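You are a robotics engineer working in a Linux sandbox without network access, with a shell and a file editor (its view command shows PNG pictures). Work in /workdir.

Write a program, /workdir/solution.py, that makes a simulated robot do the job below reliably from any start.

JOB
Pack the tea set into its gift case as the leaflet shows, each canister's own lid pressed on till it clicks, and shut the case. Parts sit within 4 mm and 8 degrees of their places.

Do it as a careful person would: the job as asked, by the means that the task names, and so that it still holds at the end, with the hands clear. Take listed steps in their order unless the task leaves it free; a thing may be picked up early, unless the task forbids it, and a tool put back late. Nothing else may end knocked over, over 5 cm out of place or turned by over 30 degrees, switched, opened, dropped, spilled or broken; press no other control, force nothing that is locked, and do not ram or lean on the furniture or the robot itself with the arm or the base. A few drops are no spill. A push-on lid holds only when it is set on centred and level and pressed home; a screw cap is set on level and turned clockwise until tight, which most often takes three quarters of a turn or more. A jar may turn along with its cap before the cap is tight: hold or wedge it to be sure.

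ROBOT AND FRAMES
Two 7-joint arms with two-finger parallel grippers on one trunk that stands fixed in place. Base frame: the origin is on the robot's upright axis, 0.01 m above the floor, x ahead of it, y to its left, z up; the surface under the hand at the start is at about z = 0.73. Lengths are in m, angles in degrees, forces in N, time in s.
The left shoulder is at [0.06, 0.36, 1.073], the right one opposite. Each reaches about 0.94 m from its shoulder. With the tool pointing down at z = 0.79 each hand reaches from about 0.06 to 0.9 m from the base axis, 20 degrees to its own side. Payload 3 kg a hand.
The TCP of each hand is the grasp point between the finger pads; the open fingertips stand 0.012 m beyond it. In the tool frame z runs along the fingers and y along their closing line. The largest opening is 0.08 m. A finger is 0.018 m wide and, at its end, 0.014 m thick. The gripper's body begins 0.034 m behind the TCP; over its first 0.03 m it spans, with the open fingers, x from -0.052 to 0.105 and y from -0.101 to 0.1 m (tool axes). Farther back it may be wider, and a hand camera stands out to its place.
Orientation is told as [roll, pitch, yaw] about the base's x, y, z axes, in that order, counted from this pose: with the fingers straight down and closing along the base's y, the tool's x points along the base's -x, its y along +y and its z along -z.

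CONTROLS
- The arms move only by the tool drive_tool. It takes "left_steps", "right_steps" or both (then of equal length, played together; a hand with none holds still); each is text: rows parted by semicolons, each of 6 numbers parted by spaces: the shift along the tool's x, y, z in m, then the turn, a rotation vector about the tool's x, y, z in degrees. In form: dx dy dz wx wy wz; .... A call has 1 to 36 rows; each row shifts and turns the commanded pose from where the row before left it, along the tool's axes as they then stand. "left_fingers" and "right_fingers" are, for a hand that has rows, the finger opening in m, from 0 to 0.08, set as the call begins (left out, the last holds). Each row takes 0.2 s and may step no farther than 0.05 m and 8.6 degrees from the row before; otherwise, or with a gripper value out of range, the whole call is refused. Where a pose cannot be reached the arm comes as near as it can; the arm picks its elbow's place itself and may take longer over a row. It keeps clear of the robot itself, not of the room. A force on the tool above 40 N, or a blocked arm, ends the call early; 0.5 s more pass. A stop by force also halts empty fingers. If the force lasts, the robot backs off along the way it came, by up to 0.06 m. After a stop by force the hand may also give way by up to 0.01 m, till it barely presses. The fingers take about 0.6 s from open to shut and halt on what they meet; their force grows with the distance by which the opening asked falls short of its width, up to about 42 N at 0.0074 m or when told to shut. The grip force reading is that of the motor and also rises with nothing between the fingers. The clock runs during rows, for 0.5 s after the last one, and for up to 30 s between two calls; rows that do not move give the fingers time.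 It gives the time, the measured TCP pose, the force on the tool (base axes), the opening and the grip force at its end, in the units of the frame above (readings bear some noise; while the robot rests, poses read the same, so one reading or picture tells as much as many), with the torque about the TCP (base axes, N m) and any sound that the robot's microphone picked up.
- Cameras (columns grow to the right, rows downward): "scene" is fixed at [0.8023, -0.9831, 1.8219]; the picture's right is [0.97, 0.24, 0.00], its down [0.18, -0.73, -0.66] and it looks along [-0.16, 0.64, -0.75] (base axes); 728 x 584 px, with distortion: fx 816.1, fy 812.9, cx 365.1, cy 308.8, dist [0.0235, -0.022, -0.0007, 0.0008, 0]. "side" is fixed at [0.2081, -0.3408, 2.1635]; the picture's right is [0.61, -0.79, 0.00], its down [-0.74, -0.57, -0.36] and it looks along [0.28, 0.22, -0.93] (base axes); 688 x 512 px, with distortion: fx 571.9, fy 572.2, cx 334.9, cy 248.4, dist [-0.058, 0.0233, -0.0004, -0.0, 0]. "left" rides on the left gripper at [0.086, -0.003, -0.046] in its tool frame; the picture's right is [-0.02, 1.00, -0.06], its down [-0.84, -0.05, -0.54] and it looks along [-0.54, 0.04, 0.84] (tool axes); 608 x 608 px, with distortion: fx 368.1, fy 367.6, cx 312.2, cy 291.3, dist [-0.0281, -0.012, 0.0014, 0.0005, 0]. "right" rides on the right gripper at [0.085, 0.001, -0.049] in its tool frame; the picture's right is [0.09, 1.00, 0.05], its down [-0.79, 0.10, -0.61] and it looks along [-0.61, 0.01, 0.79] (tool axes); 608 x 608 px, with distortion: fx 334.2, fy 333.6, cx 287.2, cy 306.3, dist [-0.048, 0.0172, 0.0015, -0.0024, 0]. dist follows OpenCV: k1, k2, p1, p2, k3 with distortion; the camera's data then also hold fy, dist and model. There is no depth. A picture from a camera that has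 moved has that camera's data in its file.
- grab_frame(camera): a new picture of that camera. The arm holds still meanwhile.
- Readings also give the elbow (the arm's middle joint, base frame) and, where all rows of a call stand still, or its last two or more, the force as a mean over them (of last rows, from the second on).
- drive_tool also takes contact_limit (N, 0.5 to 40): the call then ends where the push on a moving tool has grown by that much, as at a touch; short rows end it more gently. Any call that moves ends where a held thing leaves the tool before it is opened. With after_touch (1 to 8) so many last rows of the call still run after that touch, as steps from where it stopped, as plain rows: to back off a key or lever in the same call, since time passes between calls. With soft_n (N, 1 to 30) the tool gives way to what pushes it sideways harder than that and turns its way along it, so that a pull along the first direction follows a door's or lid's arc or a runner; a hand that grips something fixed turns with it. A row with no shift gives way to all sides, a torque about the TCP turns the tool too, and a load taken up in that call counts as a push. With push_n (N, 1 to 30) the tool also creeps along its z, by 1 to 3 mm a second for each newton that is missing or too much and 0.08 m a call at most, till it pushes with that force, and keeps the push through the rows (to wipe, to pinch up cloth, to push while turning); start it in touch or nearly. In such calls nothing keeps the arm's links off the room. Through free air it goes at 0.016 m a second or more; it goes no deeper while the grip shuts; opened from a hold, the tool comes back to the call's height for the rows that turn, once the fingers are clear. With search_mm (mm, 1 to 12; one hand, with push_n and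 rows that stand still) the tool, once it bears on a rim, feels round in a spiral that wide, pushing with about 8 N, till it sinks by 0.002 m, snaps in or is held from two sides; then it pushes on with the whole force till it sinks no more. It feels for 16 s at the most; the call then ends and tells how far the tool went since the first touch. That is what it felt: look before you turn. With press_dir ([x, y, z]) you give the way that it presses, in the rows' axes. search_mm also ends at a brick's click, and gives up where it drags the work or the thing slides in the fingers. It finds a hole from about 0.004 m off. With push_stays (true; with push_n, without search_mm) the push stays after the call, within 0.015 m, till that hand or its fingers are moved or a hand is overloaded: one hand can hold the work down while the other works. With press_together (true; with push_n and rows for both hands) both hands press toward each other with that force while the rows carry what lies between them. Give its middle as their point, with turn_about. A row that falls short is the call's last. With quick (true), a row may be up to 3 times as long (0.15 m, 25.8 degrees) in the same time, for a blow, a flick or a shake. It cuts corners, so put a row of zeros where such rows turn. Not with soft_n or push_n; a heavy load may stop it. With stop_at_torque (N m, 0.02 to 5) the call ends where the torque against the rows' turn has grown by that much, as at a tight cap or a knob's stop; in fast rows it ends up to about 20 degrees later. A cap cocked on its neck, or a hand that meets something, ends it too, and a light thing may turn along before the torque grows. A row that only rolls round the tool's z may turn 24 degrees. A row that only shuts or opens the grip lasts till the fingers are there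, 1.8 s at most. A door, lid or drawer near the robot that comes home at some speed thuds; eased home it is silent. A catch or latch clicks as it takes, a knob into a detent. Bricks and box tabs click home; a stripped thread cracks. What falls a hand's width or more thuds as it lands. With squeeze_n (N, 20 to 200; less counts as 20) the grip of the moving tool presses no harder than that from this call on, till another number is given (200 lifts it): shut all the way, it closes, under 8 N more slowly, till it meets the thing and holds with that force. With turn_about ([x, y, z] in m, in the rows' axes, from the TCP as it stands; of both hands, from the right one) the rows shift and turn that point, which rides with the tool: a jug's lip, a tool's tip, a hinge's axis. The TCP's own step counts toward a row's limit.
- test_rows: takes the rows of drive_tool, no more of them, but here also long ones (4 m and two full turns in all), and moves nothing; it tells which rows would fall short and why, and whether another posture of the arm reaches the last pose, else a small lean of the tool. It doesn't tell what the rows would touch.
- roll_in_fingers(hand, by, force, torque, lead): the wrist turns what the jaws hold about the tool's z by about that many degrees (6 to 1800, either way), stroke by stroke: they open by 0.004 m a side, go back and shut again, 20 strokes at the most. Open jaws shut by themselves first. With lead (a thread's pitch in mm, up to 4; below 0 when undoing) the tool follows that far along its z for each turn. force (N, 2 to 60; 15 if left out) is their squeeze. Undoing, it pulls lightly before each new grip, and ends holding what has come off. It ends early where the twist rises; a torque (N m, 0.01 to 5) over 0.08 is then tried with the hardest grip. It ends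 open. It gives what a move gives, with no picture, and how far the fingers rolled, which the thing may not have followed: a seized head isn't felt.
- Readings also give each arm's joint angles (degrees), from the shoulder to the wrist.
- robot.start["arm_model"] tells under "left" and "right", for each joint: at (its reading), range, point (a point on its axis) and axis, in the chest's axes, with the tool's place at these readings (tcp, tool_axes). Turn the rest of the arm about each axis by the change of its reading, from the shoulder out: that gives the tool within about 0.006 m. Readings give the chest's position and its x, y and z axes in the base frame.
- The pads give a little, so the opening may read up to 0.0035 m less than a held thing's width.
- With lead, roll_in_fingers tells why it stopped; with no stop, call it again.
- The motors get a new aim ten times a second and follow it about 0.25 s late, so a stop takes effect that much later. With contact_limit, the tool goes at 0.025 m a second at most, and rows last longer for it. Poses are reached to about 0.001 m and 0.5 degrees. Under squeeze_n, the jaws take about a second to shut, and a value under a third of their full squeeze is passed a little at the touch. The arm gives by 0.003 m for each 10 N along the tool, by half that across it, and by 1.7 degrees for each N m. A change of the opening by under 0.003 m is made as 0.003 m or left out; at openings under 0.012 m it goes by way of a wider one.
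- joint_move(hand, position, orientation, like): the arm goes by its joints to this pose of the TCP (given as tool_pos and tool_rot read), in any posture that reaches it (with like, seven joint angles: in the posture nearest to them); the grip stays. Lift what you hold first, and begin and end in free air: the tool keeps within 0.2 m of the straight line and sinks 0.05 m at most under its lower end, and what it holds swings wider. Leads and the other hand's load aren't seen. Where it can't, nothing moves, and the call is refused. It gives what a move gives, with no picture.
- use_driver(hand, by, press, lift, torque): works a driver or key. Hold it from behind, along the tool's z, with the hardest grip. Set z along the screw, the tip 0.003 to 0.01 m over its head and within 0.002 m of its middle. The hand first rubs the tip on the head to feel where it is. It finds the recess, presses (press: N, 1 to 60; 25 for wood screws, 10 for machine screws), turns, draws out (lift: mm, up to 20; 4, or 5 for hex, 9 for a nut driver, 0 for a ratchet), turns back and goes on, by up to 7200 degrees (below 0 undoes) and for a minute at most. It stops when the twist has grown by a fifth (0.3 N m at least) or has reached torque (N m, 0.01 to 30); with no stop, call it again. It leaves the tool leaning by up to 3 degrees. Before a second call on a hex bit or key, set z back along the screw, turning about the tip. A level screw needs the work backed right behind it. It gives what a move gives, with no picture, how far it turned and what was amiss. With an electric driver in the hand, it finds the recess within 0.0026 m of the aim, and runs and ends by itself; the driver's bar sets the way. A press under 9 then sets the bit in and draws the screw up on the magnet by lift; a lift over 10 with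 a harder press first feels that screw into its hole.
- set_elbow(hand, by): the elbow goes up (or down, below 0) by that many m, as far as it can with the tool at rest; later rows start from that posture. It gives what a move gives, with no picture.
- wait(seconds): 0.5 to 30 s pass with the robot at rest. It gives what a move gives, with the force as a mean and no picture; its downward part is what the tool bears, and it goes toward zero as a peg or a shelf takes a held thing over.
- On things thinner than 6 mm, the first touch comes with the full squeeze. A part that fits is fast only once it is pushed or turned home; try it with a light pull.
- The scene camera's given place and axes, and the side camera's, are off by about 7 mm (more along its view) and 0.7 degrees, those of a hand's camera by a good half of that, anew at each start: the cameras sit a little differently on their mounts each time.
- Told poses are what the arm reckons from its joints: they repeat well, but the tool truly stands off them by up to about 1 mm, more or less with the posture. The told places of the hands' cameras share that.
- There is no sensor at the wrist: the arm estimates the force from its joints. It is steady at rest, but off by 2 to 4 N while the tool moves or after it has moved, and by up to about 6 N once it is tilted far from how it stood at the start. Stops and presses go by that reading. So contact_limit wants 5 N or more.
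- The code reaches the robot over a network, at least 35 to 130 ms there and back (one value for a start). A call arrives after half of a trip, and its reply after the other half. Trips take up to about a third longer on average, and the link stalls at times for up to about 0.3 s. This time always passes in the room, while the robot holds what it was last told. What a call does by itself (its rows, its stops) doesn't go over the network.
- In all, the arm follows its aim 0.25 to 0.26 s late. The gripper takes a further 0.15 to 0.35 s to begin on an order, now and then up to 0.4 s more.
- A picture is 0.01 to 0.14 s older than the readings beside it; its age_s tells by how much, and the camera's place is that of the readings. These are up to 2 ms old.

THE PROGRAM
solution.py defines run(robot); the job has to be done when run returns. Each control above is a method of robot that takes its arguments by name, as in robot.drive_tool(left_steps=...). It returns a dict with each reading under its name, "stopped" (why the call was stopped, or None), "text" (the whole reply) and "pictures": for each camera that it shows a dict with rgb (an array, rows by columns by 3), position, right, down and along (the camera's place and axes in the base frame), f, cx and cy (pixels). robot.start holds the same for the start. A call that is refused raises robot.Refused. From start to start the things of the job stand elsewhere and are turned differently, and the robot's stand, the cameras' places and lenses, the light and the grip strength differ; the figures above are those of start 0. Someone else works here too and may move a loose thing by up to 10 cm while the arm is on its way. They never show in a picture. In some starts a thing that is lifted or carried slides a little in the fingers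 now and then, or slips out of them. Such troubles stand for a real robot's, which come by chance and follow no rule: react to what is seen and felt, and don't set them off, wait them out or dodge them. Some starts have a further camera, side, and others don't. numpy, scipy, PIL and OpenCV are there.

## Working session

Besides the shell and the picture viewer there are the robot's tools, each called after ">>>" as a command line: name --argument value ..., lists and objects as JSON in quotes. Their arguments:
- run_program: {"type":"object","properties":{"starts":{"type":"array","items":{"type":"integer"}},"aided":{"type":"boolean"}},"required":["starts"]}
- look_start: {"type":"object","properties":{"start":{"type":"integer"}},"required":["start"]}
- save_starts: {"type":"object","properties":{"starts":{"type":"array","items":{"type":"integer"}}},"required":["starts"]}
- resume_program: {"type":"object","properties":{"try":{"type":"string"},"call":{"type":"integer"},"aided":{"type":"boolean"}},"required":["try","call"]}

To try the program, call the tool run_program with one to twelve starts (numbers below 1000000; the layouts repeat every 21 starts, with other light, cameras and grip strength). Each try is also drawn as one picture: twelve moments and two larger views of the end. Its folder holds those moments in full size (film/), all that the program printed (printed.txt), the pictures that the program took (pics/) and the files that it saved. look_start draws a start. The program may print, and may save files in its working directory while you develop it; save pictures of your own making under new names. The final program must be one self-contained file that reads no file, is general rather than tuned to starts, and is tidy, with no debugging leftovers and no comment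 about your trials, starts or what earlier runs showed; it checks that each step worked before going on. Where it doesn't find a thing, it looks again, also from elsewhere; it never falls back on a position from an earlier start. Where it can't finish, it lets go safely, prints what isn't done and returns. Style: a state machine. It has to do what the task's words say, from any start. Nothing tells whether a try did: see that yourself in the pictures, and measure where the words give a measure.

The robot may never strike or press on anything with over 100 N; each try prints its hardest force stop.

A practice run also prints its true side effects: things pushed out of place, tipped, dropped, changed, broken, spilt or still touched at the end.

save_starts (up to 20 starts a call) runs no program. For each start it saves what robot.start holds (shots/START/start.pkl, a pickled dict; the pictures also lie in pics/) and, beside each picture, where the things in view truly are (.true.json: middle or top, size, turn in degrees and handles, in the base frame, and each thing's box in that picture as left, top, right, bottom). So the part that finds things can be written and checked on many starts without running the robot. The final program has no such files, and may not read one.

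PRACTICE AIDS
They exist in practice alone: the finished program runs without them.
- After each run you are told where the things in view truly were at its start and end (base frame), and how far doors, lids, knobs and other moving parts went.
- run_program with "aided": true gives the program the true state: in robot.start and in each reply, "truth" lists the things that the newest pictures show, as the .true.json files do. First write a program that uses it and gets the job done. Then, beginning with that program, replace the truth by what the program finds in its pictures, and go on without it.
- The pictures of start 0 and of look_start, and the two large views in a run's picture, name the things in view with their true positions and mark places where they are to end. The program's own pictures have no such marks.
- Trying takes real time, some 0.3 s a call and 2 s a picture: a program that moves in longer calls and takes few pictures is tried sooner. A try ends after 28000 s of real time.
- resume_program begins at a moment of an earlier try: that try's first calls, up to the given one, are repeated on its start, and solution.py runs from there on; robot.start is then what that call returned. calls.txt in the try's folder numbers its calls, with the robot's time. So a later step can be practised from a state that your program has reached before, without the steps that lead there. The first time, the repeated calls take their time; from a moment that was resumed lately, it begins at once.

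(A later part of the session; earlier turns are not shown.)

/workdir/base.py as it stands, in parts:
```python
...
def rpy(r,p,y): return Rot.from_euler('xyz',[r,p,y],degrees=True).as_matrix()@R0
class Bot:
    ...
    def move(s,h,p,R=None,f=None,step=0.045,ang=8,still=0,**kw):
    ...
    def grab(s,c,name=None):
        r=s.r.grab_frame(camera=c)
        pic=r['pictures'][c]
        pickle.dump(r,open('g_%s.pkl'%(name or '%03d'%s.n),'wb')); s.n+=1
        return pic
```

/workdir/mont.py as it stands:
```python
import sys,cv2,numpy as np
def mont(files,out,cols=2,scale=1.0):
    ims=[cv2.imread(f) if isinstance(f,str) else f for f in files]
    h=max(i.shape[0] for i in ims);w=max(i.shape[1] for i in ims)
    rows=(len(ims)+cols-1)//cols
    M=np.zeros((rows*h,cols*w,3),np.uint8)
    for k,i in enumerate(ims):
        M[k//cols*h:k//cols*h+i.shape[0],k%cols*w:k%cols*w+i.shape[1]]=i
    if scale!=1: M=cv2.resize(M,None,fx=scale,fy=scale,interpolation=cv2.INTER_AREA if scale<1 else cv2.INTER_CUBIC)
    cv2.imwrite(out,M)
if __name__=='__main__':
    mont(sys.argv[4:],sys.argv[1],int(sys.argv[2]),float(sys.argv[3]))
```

```bash
cd /workdir; ls -R runs/002_start0; cat runs/002_start0/calls.txt | cut -c1-200; cut -c1-600 runs/002_start0/printed.txt | sed -n 2,26p; grep -n "tool_pos\|STOP" runs/002_start0/printed.txt
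```

```text
runs/002_start0:
calls.txt
film
film.png
g_000.pkl
g_001.pkl
g_002.pkl
g_003.pkl
g_004.pkl
g_005.pkl
g_006.pkl
g_007.pkl
g_008.pkl
pics
printed.txt
solution.py

runs/002_start0/film:
00_0s.png
01_0s.png
02_5s.png
03_5s.png
04_5s.png
05_10s.png
06_10s.png
07_15s.png
08_15s.png
09_15s.png
10_15s.png
11_15s.png

runs/002_start0/pics:
000_left.json
000_left.png
000_right.json
000_right.png
000_scene.json
000_scene.png
000_side.json
000_side.png
002_left.json
002_left.png
004_left.json
004_left.png
006_left.json
006_left.png
008_left.json
008_left.png
012_left.json
012_left.png
015_right.json
015_right.png
017_right.json
017_right.png
019_right.json
019_right.png
020_scene.json
020_scene.png
1 1.6 s drive_tool
2 1.7 s grab_frame
3 2.8 s drive_tool
4 2.9 s grab_frame
5 4.0 s drive_tool
6 4.0 s grab_frame
7 5.0 s drive_tool
8 5.1 s grab_frame
9 7.3 s drive_tool
10 8.7 s drive_tool
11 8.8 s grab_frame
12 10.3 s drive_tool
13 10.4 s grab_frame
14 12.6 s drive_tool
15 12.7 s grab_frame
16 14.6 s drive_tool
17 14.7 s grab_frame
18 14.8 s grab_frame
time: 1.6
left_tool_pos: [0.7997, 0.2693, 1.1005]
left_tool_rot: [-0.1, -24.9, -0.3]
left_ft_force: [-1.2, 1.0, 1.1]
left_torque: [-0.13, 0.19, -0.22]
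left_opening: 0.08
left_grasp_force: 0.0
left_joint angles: [6.2, 22.1, 1.4, 92.3, -5.2, 41.0, 10.2]
left_elbow: [0.2541, 0.3368, 1.335]
right_tool_pos: [0.4785, -0.2823, 1.0158]
right_tool_rot: [0.0, 0.0, 0.0]
right_ft_force: [0.9, 1.4, 0.1]
right_torque: [-0.17, 0.12, -0.02]
right_opening: 0.08
right_grasp_force: 0.1
right_joint angles: [5.7, -17.0, 4.8, 145.8, 1.8, 51.2, 9.1]
right_elbow: [0.0462, -0.3539, 1.3991]
left joints allow a turn about the tool's z of: [240.0, -140.0]
chest position: [-0.0003, -0.0001, 1.0728]
chest axes: [[1.0, 0.0, 0.0002], [0.0, 1.0, 0.0], [-0.0002, 0.0, 1.0]] dict_keys(['stopped', 'text', 'time', 'left_tool_pos', 'left_tool_rot', 'left_ft_force', 'left_torque', 'left_opening', 'left_grasp_force', 'left_joint angles', 'left_elbow', 'right_tool_pos', 'right_tool_rot', 'right_ft_force', 'right_torque', 'right_opening', 'right_grasp_force', 'right_joint angles', 'right_elbow', "left joints allow a turn about the tool's z of", 'chest position', 'chest axes', 'truth', 'pictures']) dict_keys([])
time: 2.8
left_tool_pos: [0.8602, 0.27, 1.0398]
left_tool_rot: [-0.1, -24.9, -0.2]
left_ft_force: [-0.4, 0.5, 0.2]
left_torque: [-0.09, 0.0, -0.13]
3:left_tool_pos: [0.7997, 0.2693, 1.1005]
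11:right_tool_pos: [0.4785, -0.2823, 1.0158]
21:chest axes: [[1.0, 0.0, 0.0002], [0.0, 1.0, 0.0], [-0.0002, 0.0, 1.0]] dict_keys(['stopped', 'text', 'time', 'left_tool_pos', 'left_tool_rot', 'left_ft_force', 'left_torque', 'left_opening', 'left_grasp_force', 'left_joint angles', 'left_elbow', 'right_tool_pos', 'right_tool_rot', 'right_ft_force', 'right_torque', 'right_opening', 'right_grasp_force', 'right_joint angles', 'right_elbow', "left joints allow a turn about the tool's z of", 'chest position', 'chest axes', 'truth', 'pictures']) dict_keys([])
23:left_tool_pos: [0.8602, 0.27, 1.0398]
31:right_tool_pos: [0.4789, -0.2825, 1.0157]
43:left_tool_pos: [0.8598, 0.2001, 1.0001]
51:right_tool_pos: [0.4788, -0.2825, 1.0157]
63:left_tool_pos: [0.8202, 0.2, 0.9205]
71:right_tool_pos: [0.4787, -0.2822, 1.0158]
83:left_tool_pos: [0.4995, 0.3291, 0.999]
91:right_tool_pos: [0.479, -0.2823, 1.0156]
103:left_tool_pos: [0.4439, 0.304, 0.8602]
111:right_tool_pos: [0.4785, -0.2826, 1.0161]
123:left_tool_pos: [0.444, 0.304, 0.8604]
131:right_tool_pos: [0.4495, -0.0999, 0.9996]
143:left_tool_pos: [0.4438, 0.3044, 0.8604]
151:right_tool_pos: [0.5799, -0.3602, 0.8705]
163:left_tool_pos: [0.444, 0.3042, 0.8603]
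171:right_tool_pos: [0.6798, -0.4394, 0.8305]
```

View /workdir/runs/002_start0/film.png

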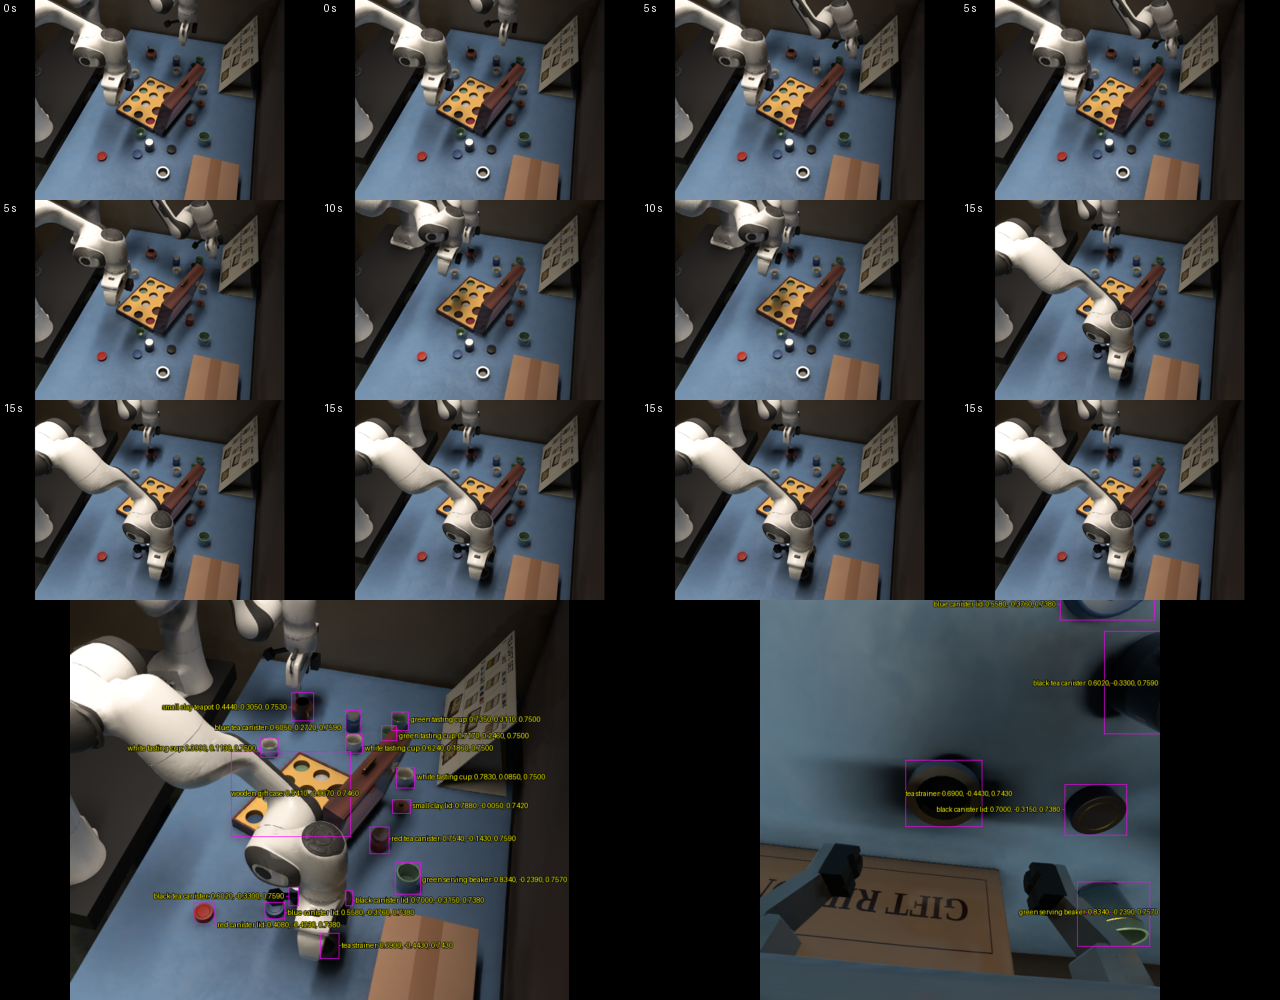

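```bash
cd /workdir; python3 - <<'E'
from mont import *
d='runs/002_start0/pics/'
mont([cv2.imread(d+f'00{i}_left.png')[::-1,::-1] for i in (2,4,6,8)],'view/a.png',2,1.5)
mont([cv2.imread(d+f)[::-1,::-1] for f in ('012_left.png','015_right.png','017_right.png','019_right.png')],'view/b.png',2,1.3)
E
```

```text
(no output)
```

View /workdir/view/a.png

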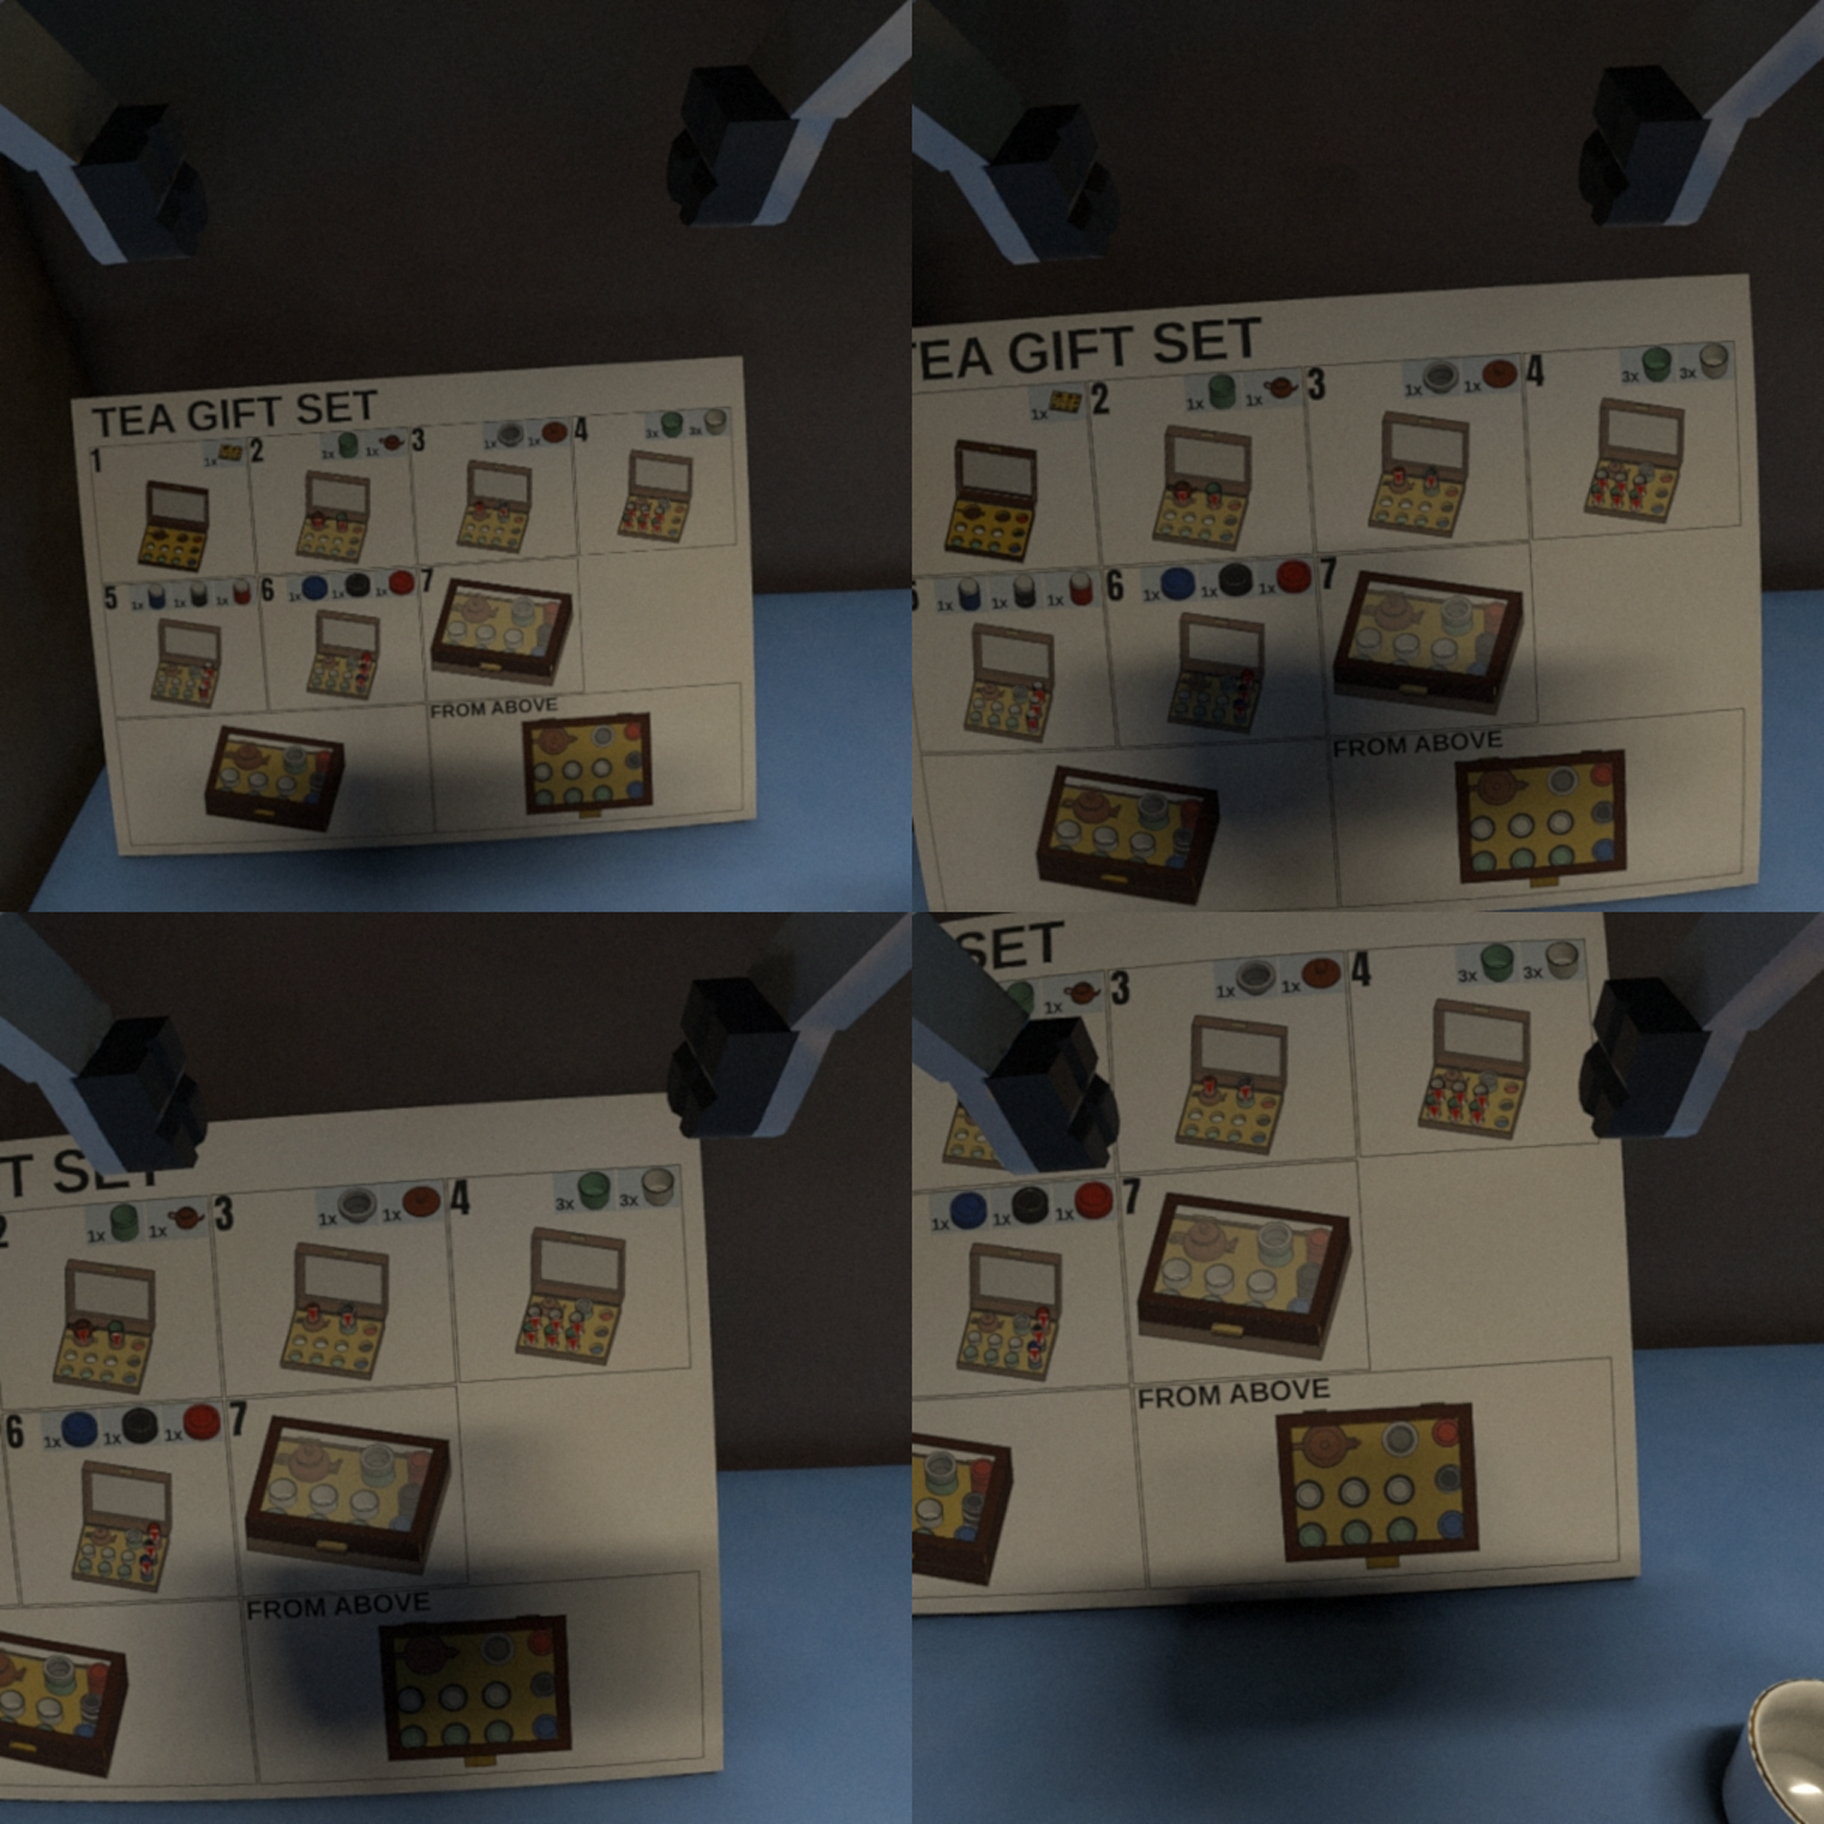

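View /workdir/view/b.png

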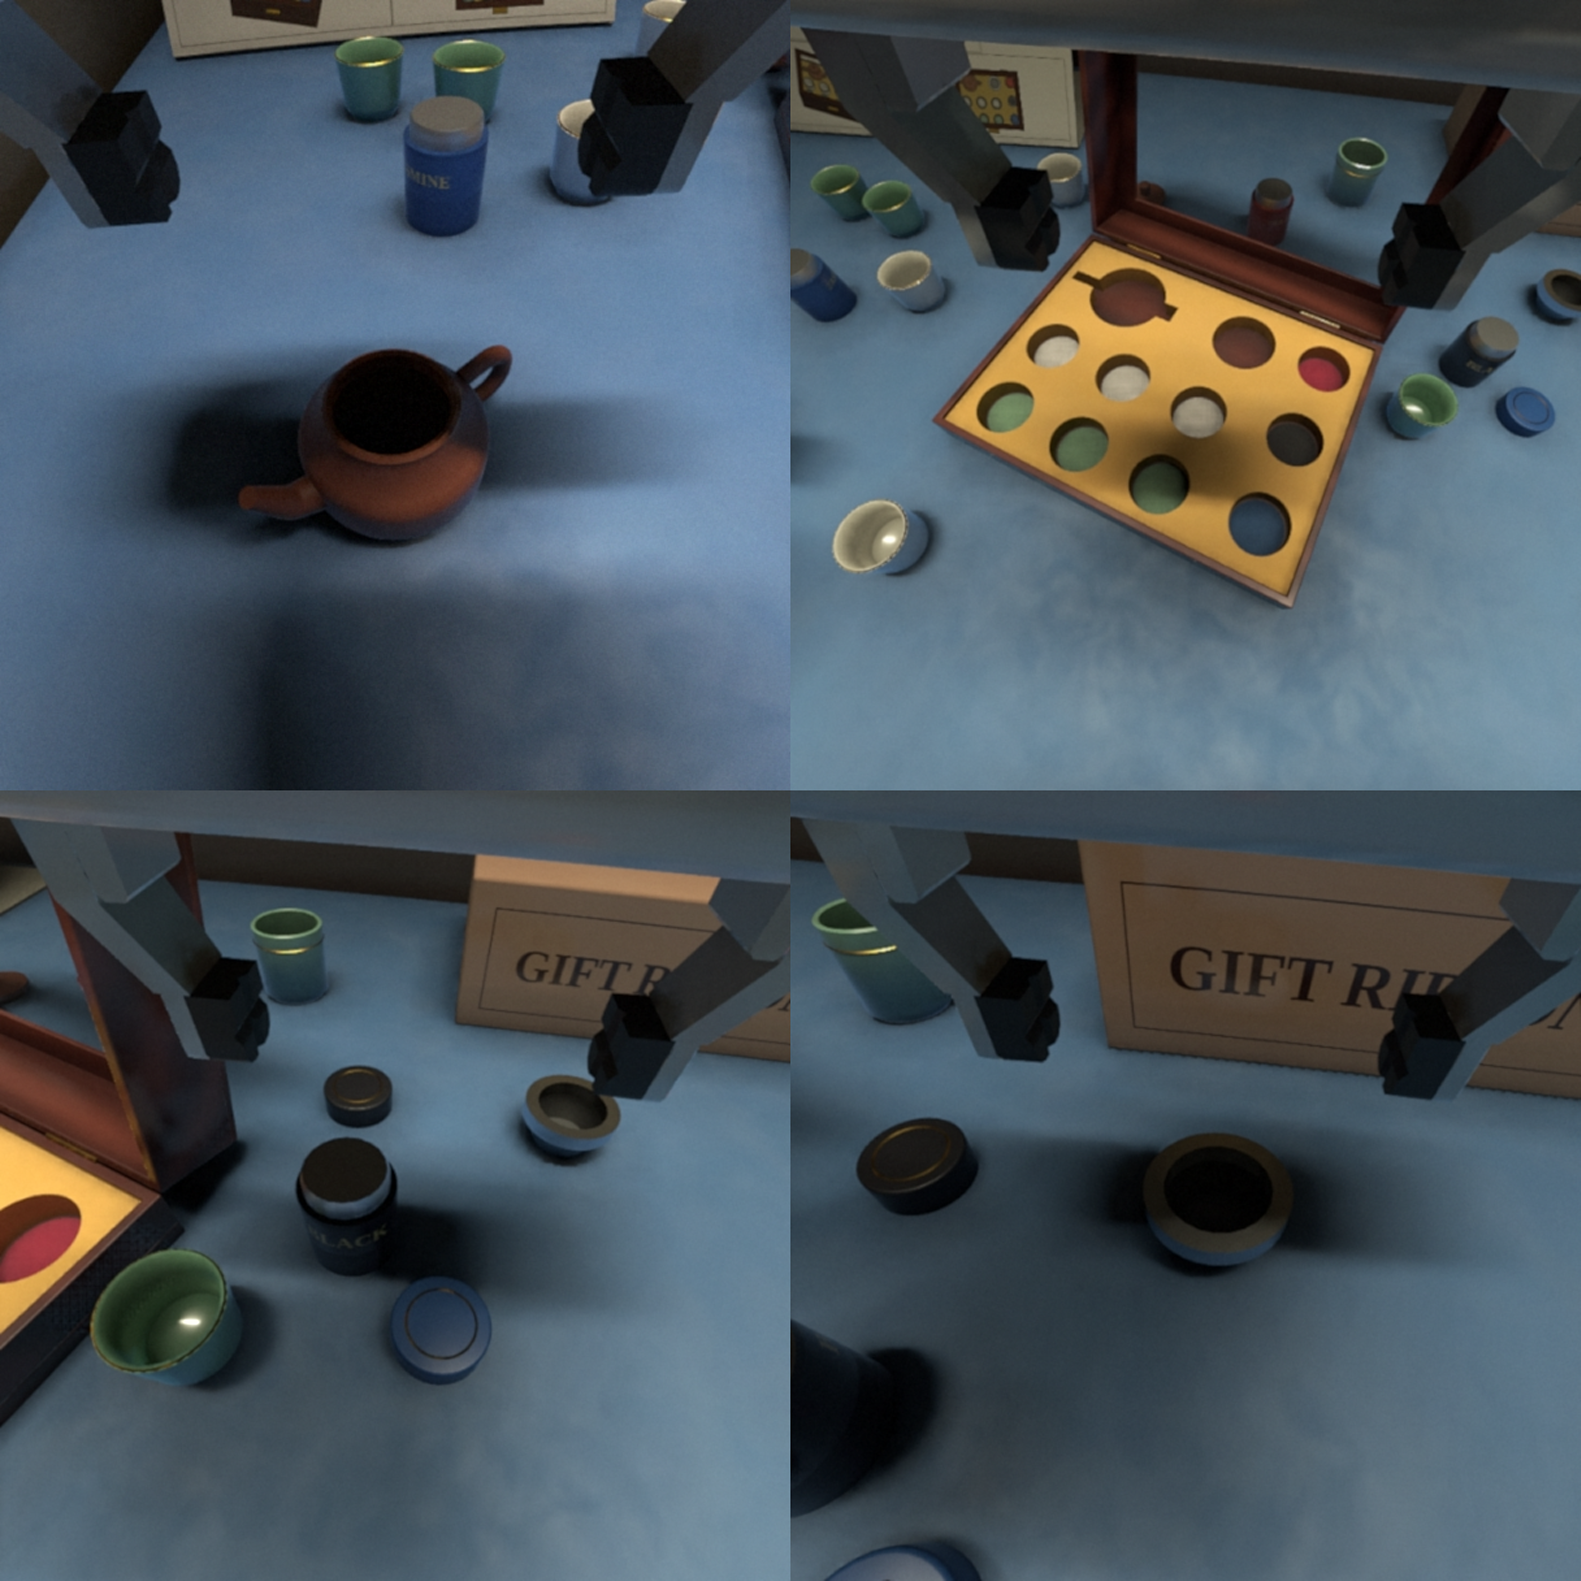

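>>> save_starts --starts '[21,42,63,22,43,23,44,24,25,46,26,27,30,31,32,33,54,38,39,40]'

```text
shots/21: start.pkl, pics/000_scene.true.json, pics/000_right.true.json, pics/000_left.true.json, pics/000_side.true.json
shots/42: start.pkl, pics/000_scene.true.json, pics/000_right.true.json, pics/000_left.true.json, pics/000_side.true.json
shots/63: start.pkl, pics/000_scene.true.json, pics/000_right.true.json, pics/000_left.true.json, pics/000_side.true.json
shots/22: start.pkl, pics/000_scene.true.json, pics/000_right.true.json, pics/000_left.true.json, pics/000_side.true.json
shots/43: start.pkl, pics/000_scene.true.json, pics/000_right.true.json, pics/000_left.true.json, pics/000_side.true.json
shots/23: start.pkl, pics/000_scene.true.json, pics/000_right.true.json, pics/000_left.true.json, pics/000_side.true.json
shots/44: start.pkl, pics/000_scene.true.json, pics/000_right.true.json, pics/000_left.true.json, pics/000_side.true.json
shots/24: start.pkl, pics/000_scene.true.json, pics/000_right.true.json, pics/000_left.true.json, pics/000_side.true.json
shots/25: start.pkl, pics/000_scene.true.json, pics/000_right.true.json, pics/000_left.true.json, pics/000_side.true.json
shots/46: start.pkl, pics/000_scene.true.json, pics/000_right.true.json, pics/000_left.true.json, pics/000_side.true.json
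shots/26: start.pkl, pics/000_scene.true.json, pics/000_right.true.json, pics/000_left.true.json, pics/000_side.true.json
shots/27: start.pkl, pics/000_scene.true.json, pics/000_right.true.json, pics/000_left.true.json, pics/000_side.true.json
shots/30: start.pkl, pics/000_scene.true.json, pics/000_right.true.json, pics/000_left.true.json, pics/000_side.true.json
shots/31: start.pkl, pics/000_scene.true.json, pics/000_right.true.json, pics/000_left.true.json, pics/000_side.true.json
shots/32: start.pkl, pics/000_scene.true.json, pics/000_right.true.json, pics/000_left.true.json, pics/000_side.true.json
shots/33: start.pkl, pics/000_scene.true.json, pics/000_right.true.json, pics/000_left.true.json, pics/000_side.true.json
shots/54: start.pkl, pics/000_scene.true.json, pics/000_right.true.json, pics/000_left.true.json, pics/000_side.true.json
shots/38: start.pkl, pics/000_scene.true.json, pics/000_right.true.json, pics/000_left.true.json, pics/000_side.true.json
shots/39: start.pkl, pics/000_scene.true.json, pics/000_right.true.json, pics/000_left.true.json, pics/000_side.true.json
shots/40: start.pkl, pics/000_scene.true.json, pics/000_right.true.json, pics/000_left.true.json, pics/000_side.true.json
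```

```bash
cd /workdir; cat > tr.py <<'E'
import json,glob,pickle,numpy as np
def truth(i):
    T={}
    for f in sorted(glob.glob(f'/workdir/shots/{i}/pics/*.true.json')):
        for t in json.load(open(f))['things']:
            T[(t['name'],tuple(t['centre']))]=t
    return list(T.values())
def start(i): return pickle.load(open(f'/workdir/shots/{i}/start.pkl','rb'))
E
python3 - <<'E'
from tr import *
for i in (0,21,42,63,4,25,46,12,33,54):
    T=truth(i); s=start(i)
    print(i,list(s['pictures']),s['pictures']['scene']['position'],s['left_tool_pos'],s['right_tool_pos'])
    print('   ',[(''.join(w[:3] for w in t['name'].split()),t['centre'][:2]) for t in sorted(T,key=lambda t:t['name'])][-8:],[ (t['yaw'],t['size']) for t in T if 'case' in t['name']])
import os,collections
R=collections.defaultdict(list)
for i in map(int,os.listdir('shots')):
    T=truth(i); c=[t for t in T if 'case' in t['name']][0]
    for t in T:
        R[t['name']].append(np.array(t['size'])/c['size'][0]*300)
        if t['tilt']: print(i,t)
for k,v in R.items(): print(k,len(v),np.mean(v,0).round(2),np.std(v,0).round(2))
for i in range(0,20,2):
    s=start(i)
    for h in ('left','right'):
        p=s['pictures'][h]; print(i,h,p['rgb'].shape,p['f'],(p['position']-s[h+'_tool_pos']).round(3),p['along'].round(2),p['right'].round(2),p.get('model'),s[h+'_tool_rot'])
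E
```

```text
0 ['scene', 'right', 'left', 'side'] [ 0.8023 -0.9831  1.8219] [0.6558, 0.1843, 0.989] [0.4787, -0.2823, 1.0158]
    [('redteacan', [0.754, -0.143]), ('smaclalid', [0.788, -0.005]), ('smaclatea', [0.444, 0.305]), ('teastr', [0.69, -0.443]), ('whitascup', [0.783, 0.085]), ('whitascup', [0.624, 0.186]), ('whitascup', [0.399, 0.113]), ('woogifcas', [0.541, -0.067])] [(-110.0, [0.295, 0.226, 0.031])]
21 ['scene', 'right', 'left', 'side'] [ 0.6181 -1.1899  1.5694] [0.6205, 0.1788, 1.0297] [0.5386, -0.3859, 1.077]
    [('redteacan', [0.754, -0.143]), ('smaclalid', [0.788, -0.005]), ('smaclatea', [0.444, 0.305]), ('teastr', [0.69, -0.443]), ('whitascup', [0.783, 0.085]), ('whitascup', [0.624, 0.186]), ('whitascup', [0.399, 0.113]), ('woogifcas', [0.541, -0.067])] [(-110.0, [0.295, 0.226, 0.031])]
42 ['scene', 'right', 'left', 'side'] [ 0.6322 -0.852   1.4514] [0.6304, 0.1463, 0.9777] [0.4593, -0.234, 0.9867]
    [('redteacan', [0.754, -0.143]), ('smaclalid', [0.788, -0.005]), ('smaclatea', [0.444, 0.305]), ('teastr', [0.69, -0.443]), ('whitascup', [0.783, 0.085]), ('whitascup', [0.624, 0.186]), ('whitascup', [0.399, 0.113]), ('woogifcas', [0.541, -0.067])] [(-110.0, [0.295, 0.226, 0.031])]
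63 ['scene', 'right', 'left', 'side'] [ 0.7229 -0.6501  1.6673] [0.6283, 0.1959, 0.9953] [0.499, -0.3316, 1.061]
    [('redteacan', [0.754, -0.143]), ('smaclalid', [0.788, -0.005]), ('smaclatea', [0.444, 0.305]), ('teastr', [0.69, -0.444]), ('whitascup', [0.783, 0.084]), ('whitascup', [0.624, 0.186]), ('whitascup', [0.399, 0.113]), ('woogifcas', [0.541, -0.068])] [(-110.0, [0.295, 0.226, 0.031])]
4 ['scene', 'right', 'left', 'side'] [ 0.8503 -0.8368  1.4732] [0.5275, 0.3686, 1.0253] [0.5907, -0.1339, 1.0587]
    [('redteacan', [0.748, -0.161]), ('smaclalid', [0.655, -0.472]), ('smaclatea', [0.381, 0.379]), ('teastr', [0.752, 0.174]), ('whitascup', [0.669, 0.265]), ('whitascup', [0.662, 0.192]), ('whitascup', [0.466, -0.375]), ('woogifcas', [0.48, -0.058])] [(82.0, [0.321, 0.246, 0.034])]
25 ['scene', 'right', 'left', 'side'] [ 0.8808 -0.7959  1.5094] [0.4037, 0.329, 1.0945] [0.6139, -0.1198, 1.0299]
    [('redteacan', [0.748, -0.161]), ('smaclalid', [0.655, -0.472]), ('smaclatea', [0.381, 0.379]), ('teastr', [0.752, 0.174]), ('whitascup', [0.669, 0.265]), ('whitascup', [0.662, 0.192]), ('whitascup', [0.466, -0.375]), ('woogifcas', [0.48, -0.058])] [(82.0, [0.321, 0.246, 0.034])]
46 ['scene', 'right', 'left', 'side'] [ 0.9006 -0.7475  1.5557] [0.4718, 0.3616, 1.0359] [0.5073, -0.1389, 1.0462]
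    [('redteacan', [0.748, -0.161]), ('smaclalid', [0.655, -0.472]), ('smaclatea', [0.381, 0.379]), ('teastr', [0.752, 0.174]), ('whitascup', [0.669, 0.265]), ('whitascup', [0.662, 0.192]), ('whitascup', [0.466, -0.375]), ('woogifcas', [0.48, -0.058])] [(82.0, [0.321, 0.246, 0.034])]
12 ['scene', 'right', 'left', 'side'] [ 0.0534 -0.7464  1.4642] [0.6426, 0.2575, 1.0818] [0.4793, -0.2771, 0.9926]
    [('redteacan', [0.539, -0.14]), ('smaclalid', [0.741, -0.388]), ('smaclatea', [0.49, 0.203]), ('teastr', [0.809, 0.241]), ('whitascup', [0.387, -0.176]), ('whitascup', [0.664, 0.129]), ('whitascup', [0.673, 0.283]), ('woogifcas', [0.788, -0.151])] [(85.0, [0.288, 0.221, 0.031])]
33 ['scene', 'right', 'left', 'side'] [ 0.8082 -0.6064  1.7198] [0.5988, 0.1923, 1.0456] [0.4509, -0.247, 1.0776]
    [('redteacan', [0.539, -0.14]), ('smaclalid', [0.741, -0.388]), ('smaclatea', [0.49, 0.203]), ('teastr', [0.809, 0.241]), ('whitascup', [0.387, -0.176]), ('whitascup', [0.664, 0.129]), ('whitascup', [0.673, 0.283]), ('woogifcas', [0.788, -0.151])] [(85.0, [0.288, 0.221, 0.031])]
54 ['scene', 'right', 'left', 'side'] [ 0.0168 -0.7619  1.4063] [0.6455, 0.2547, 1.0535] [0.5836, -0.3458, 0.9923]
    [('redteacan', [0.539, -0.14]), ('smaclalid', [0.741, -0.388]), ('smaclatea', [0.49, 0.203]), ('teastr', [0.809, 0.241]), ('whitascup', [0.387, -0.176]), ('whitascup', [0.664, 0.129]), ('whitascup', [0.673, 0.283]), ('woogifcas', [0.788, -0.151])] [(85.0, [0.288, 0.221, 0.031])]
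wooden gift case 40 [300.   230.    32.02] [0.   0.31 0.34]
small clay teapot 40 [114.68  65.98  46.94] [0.3  0.3  0.27]
small clay lid 40 [45.91 45.91 24.59] [0.26 0.26 0.27]
green serving beaker 40 [53.62 53.62 53.94] [0.31 0.31 0.24]
tea strainer 40 [56.01 56.01 27.  ] [0.25 0.25 0.3 ]
white tasting cup 120 [47.93 47.93 40.52] [0.27 0.27 0.31]
green tasting cup 120 [47.93 47.93 40.52] [0.27 0.27 0.31]
red tea canister 40 [43.74 43.74 57.98] [0.21 0.21 0.26]
black tea canister 40 [43.74 43.74 57.98] [0.21 0.21 0.26]
blue tea canister 40 [43.74 43.74 57.98] [0.21 0.21 0.26]
red canister lid 40 [43.74 43.74 15.96] [0.21 0.21 0.26]
black canister lid 40 [43.74 43.74 15.96] [0.21 0.21 0.26]
0 left (608, 608, 3) 368.1 [-0.086 -0.002  0.045] [ 0.54  0.04 -0.84] [0.02 1.   0.06] radial [0.0, 0.0, 0.0]
0 right (608, 608, 3) 334.2 [-0.085  0.     0.049] [ 0.61  0.01 -0.79] [-0.09  1.   -0.05] radial [0.0, 0.0, 0.0]
2 left (608, 608, 3) 329.3 [-0.087  0.005  0.046] [ 0.58 -0.04 -0.82] [ 0.05  1.   -0.02] radial [0.0, 0.0, 0.0]
2 right (608, 608, 3) 366.5 [-0.085 -0.001  0.046] [ 0.5   0.05 -0.86] [-0.11  0.99 -0.01] radial [0.0, 0.0, -0.1]
4 left (608, 608, 3) 327.0 [-0.089  0.001  0.045] [ 0.5   0.01 -0.87] [-0.06  1.   -0.02] radial [0.0, 0.1, 0.0]
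4 right (608, 608, 3) 372.4 [-0.086 -0.002  0.048] [ 0.54 -0.05 -0.84] [ 0.06  1.   -0.03] radial [0.0, 0.1, 0.0]
6 left (608, 608, 3) 333.9 [-0.086  0.001  0.05 ] [ 0.6  -0.03 -0.8 ] [ 0.02  1.   -0.03] radial [0.0, 0.0, 0.0]
6 right (608, 608, 3) 373.5 [-0.087 -0.004  0.051] [ 0.57 -0.03 -0.82] [ 0.05  1.   -0.01] radial [0.0, 0.1, 0.0]
8 left (608, 608, 3) 376.4 [-0.093 -0.004  0.049] [ 0.55  0.03 -0.83] [0.05 1.   0.07] radial [0.1, 0.0, 0.1]
8 right (608, 608, 3) 327.6 [-0.085 -0.004  0.045] [ 0.55  0.03 -0.83] [-0.03  1.    0.01] radial [0.0, 0.0, 0.0]
10 left (608, 608, 3) 357.6 [-0.091 -0.001  0.047] [ 0.6  -0.04 -0.8 ] [-0.    1.   -0.06] radial [0.0, 0.0, 0.0]
10 right (608, 608, 3) 354.0 [-0.088 -0.002  0.05 ] [ 0.51 -0.03 -0.86] [ 0.05  1.   -0.  ] radial [0.0, 0.0, 0.0]
12 left (608, 608, 3) 328.4 [-0.09   0.005  0.047] [ 0.57  0.04 -0.82] [-0.09  1.   -0.01] radial [0.0, 0.0, 0.0]
12 right (608, 608, 3) 351.3 [-0.093  0.004  0.051] [ 0.6   0.05 -0.8 ] [-0.06  1.    0.02] radial [0.0, 0.0, 0.0]
14 left (608, 608, 3) 361.8 [-0.087  0.004  0.049] [ 0.57 -0.05 -0.82] [ 0.01  1.   -0.06] radial [0.0, 0.0, 0.0]
14 right (608, 608, 3) 305.3 [-0.092  0.001  0.046] [ 0.62  0.02 -0.78] [-0.08  1.   -0.04] radial [0.0, 0.0, 0.0]
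16 left (608, 608, 3) 327.6 [-0.091  0.004  0.046] [ 0.63  0.05 -0.77] [0.03 1.   0.09] radial [0.0, 0.0, 0.0]
16 right (608, 608, 3) 355.9 [-0.093 -0.     0.048] [ 0.57  0.03 -0.82] [0.03 1.   0.06] radial [0.0, 0.0, 0.0]
18 left (608, 608, 3) 369.3 [-0.086  0.006  0.048] [ 0.5   0.06 -0.86] [0.02 1.   0.08] radial [0.1, -0.1, -0.1]
18 right (608, 608, 3) 317.6 [-0.084 -0.004  0.045] [ 0.52  0.03 -0.85] [0.07 1.   0.07] radial [0.0, 0.0, 0.0]
```

```bash
cd /workdir
cat base.py > solution.py; cat >> solution.py <<'E'
def look(b,h,target,dist,yaw,pitch,name):
    pic=b.r.start['pictures'][h]; R00=rpy(*b.r.start[h+'_tool_rot'])
    c=R00.T@(pic['position']-b.r.start[h+'_tool_pos']); a=R00.T@(pic['along']-0.2*pic['down']); a/=np.linalg.norm(a)
    R=rpy(0,pitch,yaw)
    p=np.array(target)-R@(c+a*dist)
    r=b.move(h,p,R,still=1); print(name,p.round(3),r[h+'_tool_pos'],r[h+'_tool_rot'],r[h+'_joint angles'])
    b.grab(h,name)
def up(b,h,z=1.08):
    p=b.cmd[h][0].copy(); p[2]=max(z,p[2]); b.move(h,p)
def run(robot):
    b=Bot(robot)
    C=[0.541,-0.067,0.76]
    b.move('left',[0.45,0.42,1.08]); up(b,'right')
    for k,(d,y,p) in enumerate([(0.3,-20,10),(0.26,25,0),(0.36,70,20),(0.4,120,20),(0.42,160,10),(0.40,70,0),(0.3,-65,0),(0.38,-110,20)]):
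        look(b,'right',C,d,y,p,'caseR%d'%k); up(b,'right',1.04)
    b.move('right',[0.5,-0.4,1.08],rpy(0,0,0))
    L=[0.66,-0.11,0.88]
    look(b,'right',L,0.42,70,-50,'lidR0'); look(b,'right',L,0.42,30,-50,'lidR1');  look(b,'right',L,0.40,-20,-40,'lidR2'); up(b,'right',1.1)
    look(b,'right',[0.68,-0.118,0.98],0.22,-20,0,'lidR3'); up(b,'right',1.15);look(b,'right',[0.68,-0.118,0.98],0.24,70,-20,'lidR4');up(b,'right',1.15)
    look(b,'right',[0.68,-0.118,0.9],0.38,130,-10,'lidR5');up(b,'right',1.15)
    b.move('right',[0.5,-0.45,1.08],rpy(0,0,0))
    for k,(d,y,p) in enumerate([(0.3,-20,10),(0.26,25,0),(0.38,70,20),(0.3,-65,0),(0.38,-110,20),(0.42,-160,20)]):
        look(b,'left',C,d,y,p,'caseL%d'%k); up(b,'left',1.04)
    b.move('left',[0.40,0.2,1.1],rpy(0,0,-60))
    b.move('left',[0.40,0.15,1.1],rpy(0,0,0))
    b.move('right',[0.4,-0.3,1.15],rpy(0,0,90))
    look(b,'right',[0.40,0.15,1.17],0.34,90,-65,'hand0')
    for y in (45,90,135,180):
        b.move('left',[0.40,0.15,1.1],rpy(0,0,-y),still=1,f=0.08 if y<135 else 0.04); b.grab('right','hand%d'%y)
    b.move('left',[0.40,0.15,1.1],rpy(0,0,-90),still=1,f=0.04); b.grab('right','hand90b')
    b.move('left',[0.40,0.0,1.15],rpy(0,0,-90),still=1,f=0.04); b.grab('right','hand90c')
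    b.grab('scene','s0'); b.grab('side','s1')
E
```

```text
(no output)
```

>>> run_program --starts '[21]' --aided true

```text
start 21: the program ran to its end; ended at 102 s after 81 calls; force stops 0; side effects: none; picture: runs/004_start21/film.png
truly, at the start (base frame, m): wooden gift case middle [0.541, -0.067, 0.746], turned -110.0 degrees; small clay teapot middle [0.444, 0.305, 0.753], turned 124.0 degrees; small clay lid middle [0.788, -0.005, 0.742], turned -4.0 degrees; green serving beaker middle [0.834, -0.239, 0.757], turned 83.0 degrees; tea strainer middle [0.69, -0.443, 0.743], turned 30.0 degrees; white tasting cup middle [0.783, 0.085, 0.75], turned -162.0 degrees; white tasting cup middle [0.624, 0.186, 0.75], turned 104.0 degrees; white tasting cup middle [0.399, 0.113, 0.75], turned 103.0 degrees; green tasting cup middle [0.735, 0.311, 0.75], turned 96.0 degrees; green tasting cup middle [0.717, 0.246, 0.75], turned -2.0 degrees; green tasting cup middle [0.543, -0.272, 0.75], turned 65.0 degrees; red tea canister middle [0.754, -0.143, 0.759], turned 46.0 degrees; black tea canister middle [0.602, -0.33, 0.759], turned -172.0 degrees; blue tea canister middle [0.605, 0.272, 0.759], turned -50.0 degrees; red canister lid middle [0.408, -0.423, 0.738], turned -142.0 degrees; black canister lid middle [0.7, -0.315, 0.738], turned 61.0 degrees
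truly, at the end (base frame, m): wooden gift case middle [0.541, -0.067, 0.746], turned -110.0 degrees; small clay teapot middle [0.444, 0.305, 0.753], turned 124.0 degrees; small clay lid middle [0.788, -0.005, 0.742], turned -4.0 degrees; green serving beaker middle [0.834, -0.239, 0.757], turned 83.0 degrees; tea strainer middle [0.69, -0.443, 0.743], turned 30.0 degrees; white tasting cup middle [0.783, 0.085, 0.75], turned -162.0 degrees; white tasting cup middle [0.624, 0.186, 0.75], turned 104.0 degrees; white tasting cup middle [0.399, 0.113, 0.75], turned 103.0 degrees; green tasting cup middle [0.735, 0.311, 0.75], turned 96.0 degrees; green tasting cup middle [0.717, 0.246, 0.75], turned -2.0 degrees; green tasting cup middle [0.543, -0.272, 0.75], turned 65.0 degrees; red tea canister middle [0.754, -0.143, 0.759], turned 46.0 degrees; black tea canister middle [0.602, -0.33, 0.759], turned -172.0 degrees; blue tea canister middle [0.605, 0.272, 0.759], turned -50.0 degrees; red canister lid middle [0.408, -0.423, 0.738], turned -142.0 degrees; black canister lid middle [0.7, -0.315, 0.738], turned 61.0 degrees
07   0.996] [0.5686, -0.0708, 0.9963] [-0.2, 10.0, -20.0] [12.8, 14.8, 15.9, 109.9, 3.7, 62.6, 46.5]
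caseR1 [ 0.538 -0.062  0.96 ] [0.5374, -0.0628, 0.96] [0.2, -0.1, 25.1] [12.6, 10.9, 19.7, 122.8, -4.8, 46.9, 10.1]
caseR2 [0.557 0.    1.048] [0.557, -0.0002, 1.0475] [0.1, 19.8, 70.0] [19.6, 25.2, 24.1, 87.3, -18.7, 88.0, -23.0]
caseR3 [ 0.499 -0.011  1.088] [0.4981, -0.0112, 1.088] [-0.1, 20.1, 120.0] [15.3, 4.8, 30.2, 110.8, -23.0, 71.9, -66.0]
caseR4 [ 0.53  -0.073  1.115] [0.5301, -0.0732, 1.1147] [-0.1, 9.8, 159.9] [9.7, -4.8, 23.2, 118.9, -6.8, 59.7, -123.8]
caseR5 [ 0.517 -0.108  1.092] [0.5164, -0.1089, 1.0922] [0.0, -0.1, 69.9] [5.5, -6.0, 22.6, 121.9, 2.7, 63.6, -43.1]
caseR6 [ 0.541 -0.052  0.998] [0.5407, -0.0522, 0.997] [-0.1, 0.0, -65.2] [11.0, 9.2, 22.3, 119.1, -4.4, 52.5, 100.9]
caseR7 [ 0.525 -0.135  1.068] [0.5243, -0.1353, 1.0674] [0.0, 19.9, -110.0] [5.7, -11.3, 16.4, 135.3, 25.7, 44.7, 115.5]
lidR0 [ 0.548 -0.392  1.065] [0.5482, -0.3924, 1.064] [-0.1, -49.9, 70.4] [25.6, -11.2, -42.8, 135.9, 50.3, 61.0, -116.1]
lidR1 [ 0.393 -0.254  1.065] [0.4085, -0.267, 1.064] [0.3, -50.0, 33.7] [-16.1, -58.9, 34.1, 173.7, 90.2, 40.8, -84.0]
lidR2 [ 0.429 -0.017  1.104] [0.4286, -0.0277, 1.1037] [-0.1, -40.2, -16.3] [-34.4, -75.2, 72.6, 137.6, 49.8, 53.6, 27.7]
lidR3 [ 0.693 -0.118  1.142] [0.6988, -0.1127, 1.1419] [-0.2, 0.2, -16.3] [-113.3, -46.9, 104.3, 71.7, 44.9, 92.7, 15.9]
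lidR4 [ 0.656 -0.169  1.152] [0.6658, -0.1653, 1.1517] [0.1, -20.0, 73.9] [-103.8, -20.3, 107.6, 98.8, 40.2, 71.3, -80.0]
lidR5 [ 0.734 -0.195  1.201] [0.7435, -0.1865, 1.1993] [-0.4, -10.0, 133.7] [-159.2, -49.5, 147.1, 26.2, 34.5, 113.0, -124.4]
caseL0 [ 0.567 -0.079  0.99 ] [0.5654, -0.0794, 0.989] [0.2, 10.3, -20.2] [26.6, 32.7, 17.4, 83.9, -5.9, 74.3, 24.0]
caseL1 [ 0.544 -0.069  0.954] [0.5432, -0.0689, 0.9535] [0.2, -0.1, 24.9] [32.5, 24.2, 10.1, 103.5, -5.4, 52.9, 69.9]
caseL2 [ 0.566 -0.003  1.061] [0.5663, -0.0036, 1.0608] [-0.2, 19.9, 70.0] [24.2, 11.6, 7.2, 107.0, 21.1, 59.0, 90.7]
caseL3 [ 0.533 -0.057  0.991] [0.5325, -0.0577, 0.9907] [-0.1, 0.4, -65.3] [23.1, 19.9, 20.2, 105.2, -8.2, 56.7, -18.5]
caseL4 [ 0.516 -0.131  1.061] [0.5146, -0.131, 1.0602] [-0.2, 20.1, -110.2] [34.8, 31.6, 23.8, 76.9, -28.2, 87.3, -48.7]
caseL5 [ 0.476 -0.089  1.101] [0.4758, -0.0884, 1.1004] [-0.2, 20.1, -160.2] [22.8, 7.7, 30.7, 107.9, -26.4, 62.1, -95.2]
hand0 [ 0.393 -0.111  1.262] [0.3968, -0.1245, 1.2579] [-0.6, -65.2, 94.2] [-29.7, -43.6, 26.8, 140.4, 80.7, 100.5, -106.0]
```

```bash
cd /workdir; cat >> tr.py <<'E'
import cv2
def G(run,name):
    r=pickle.load(open(glob.glob(f'/workdir/runs/{run:03d}_*')[0]+f'/g_{name}.pkl','rb')); return r
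def P(run,name): return list(G(run,name)['pictures'].values())[0]
def bgr(p,g=0.75,flip=True):
    im=(255*(p['rgb'][...,::-1]/255.)**g).astype(np.uint8)
    return np.ascontiguousarray(im[::-1,::-1] if flip else im)
E
python3 - <<'E'
from mont import *; from tr import *
mont([bgr(P(4,f'lidR{i}')) for i in range(6)],'view/a.png',3,1)
mont([bgr(P(4,f'hand{i}')) for i in (0,45,90,135,180,'90c')],'view/b.png',3,1)
E
```

```text
(no output)
```

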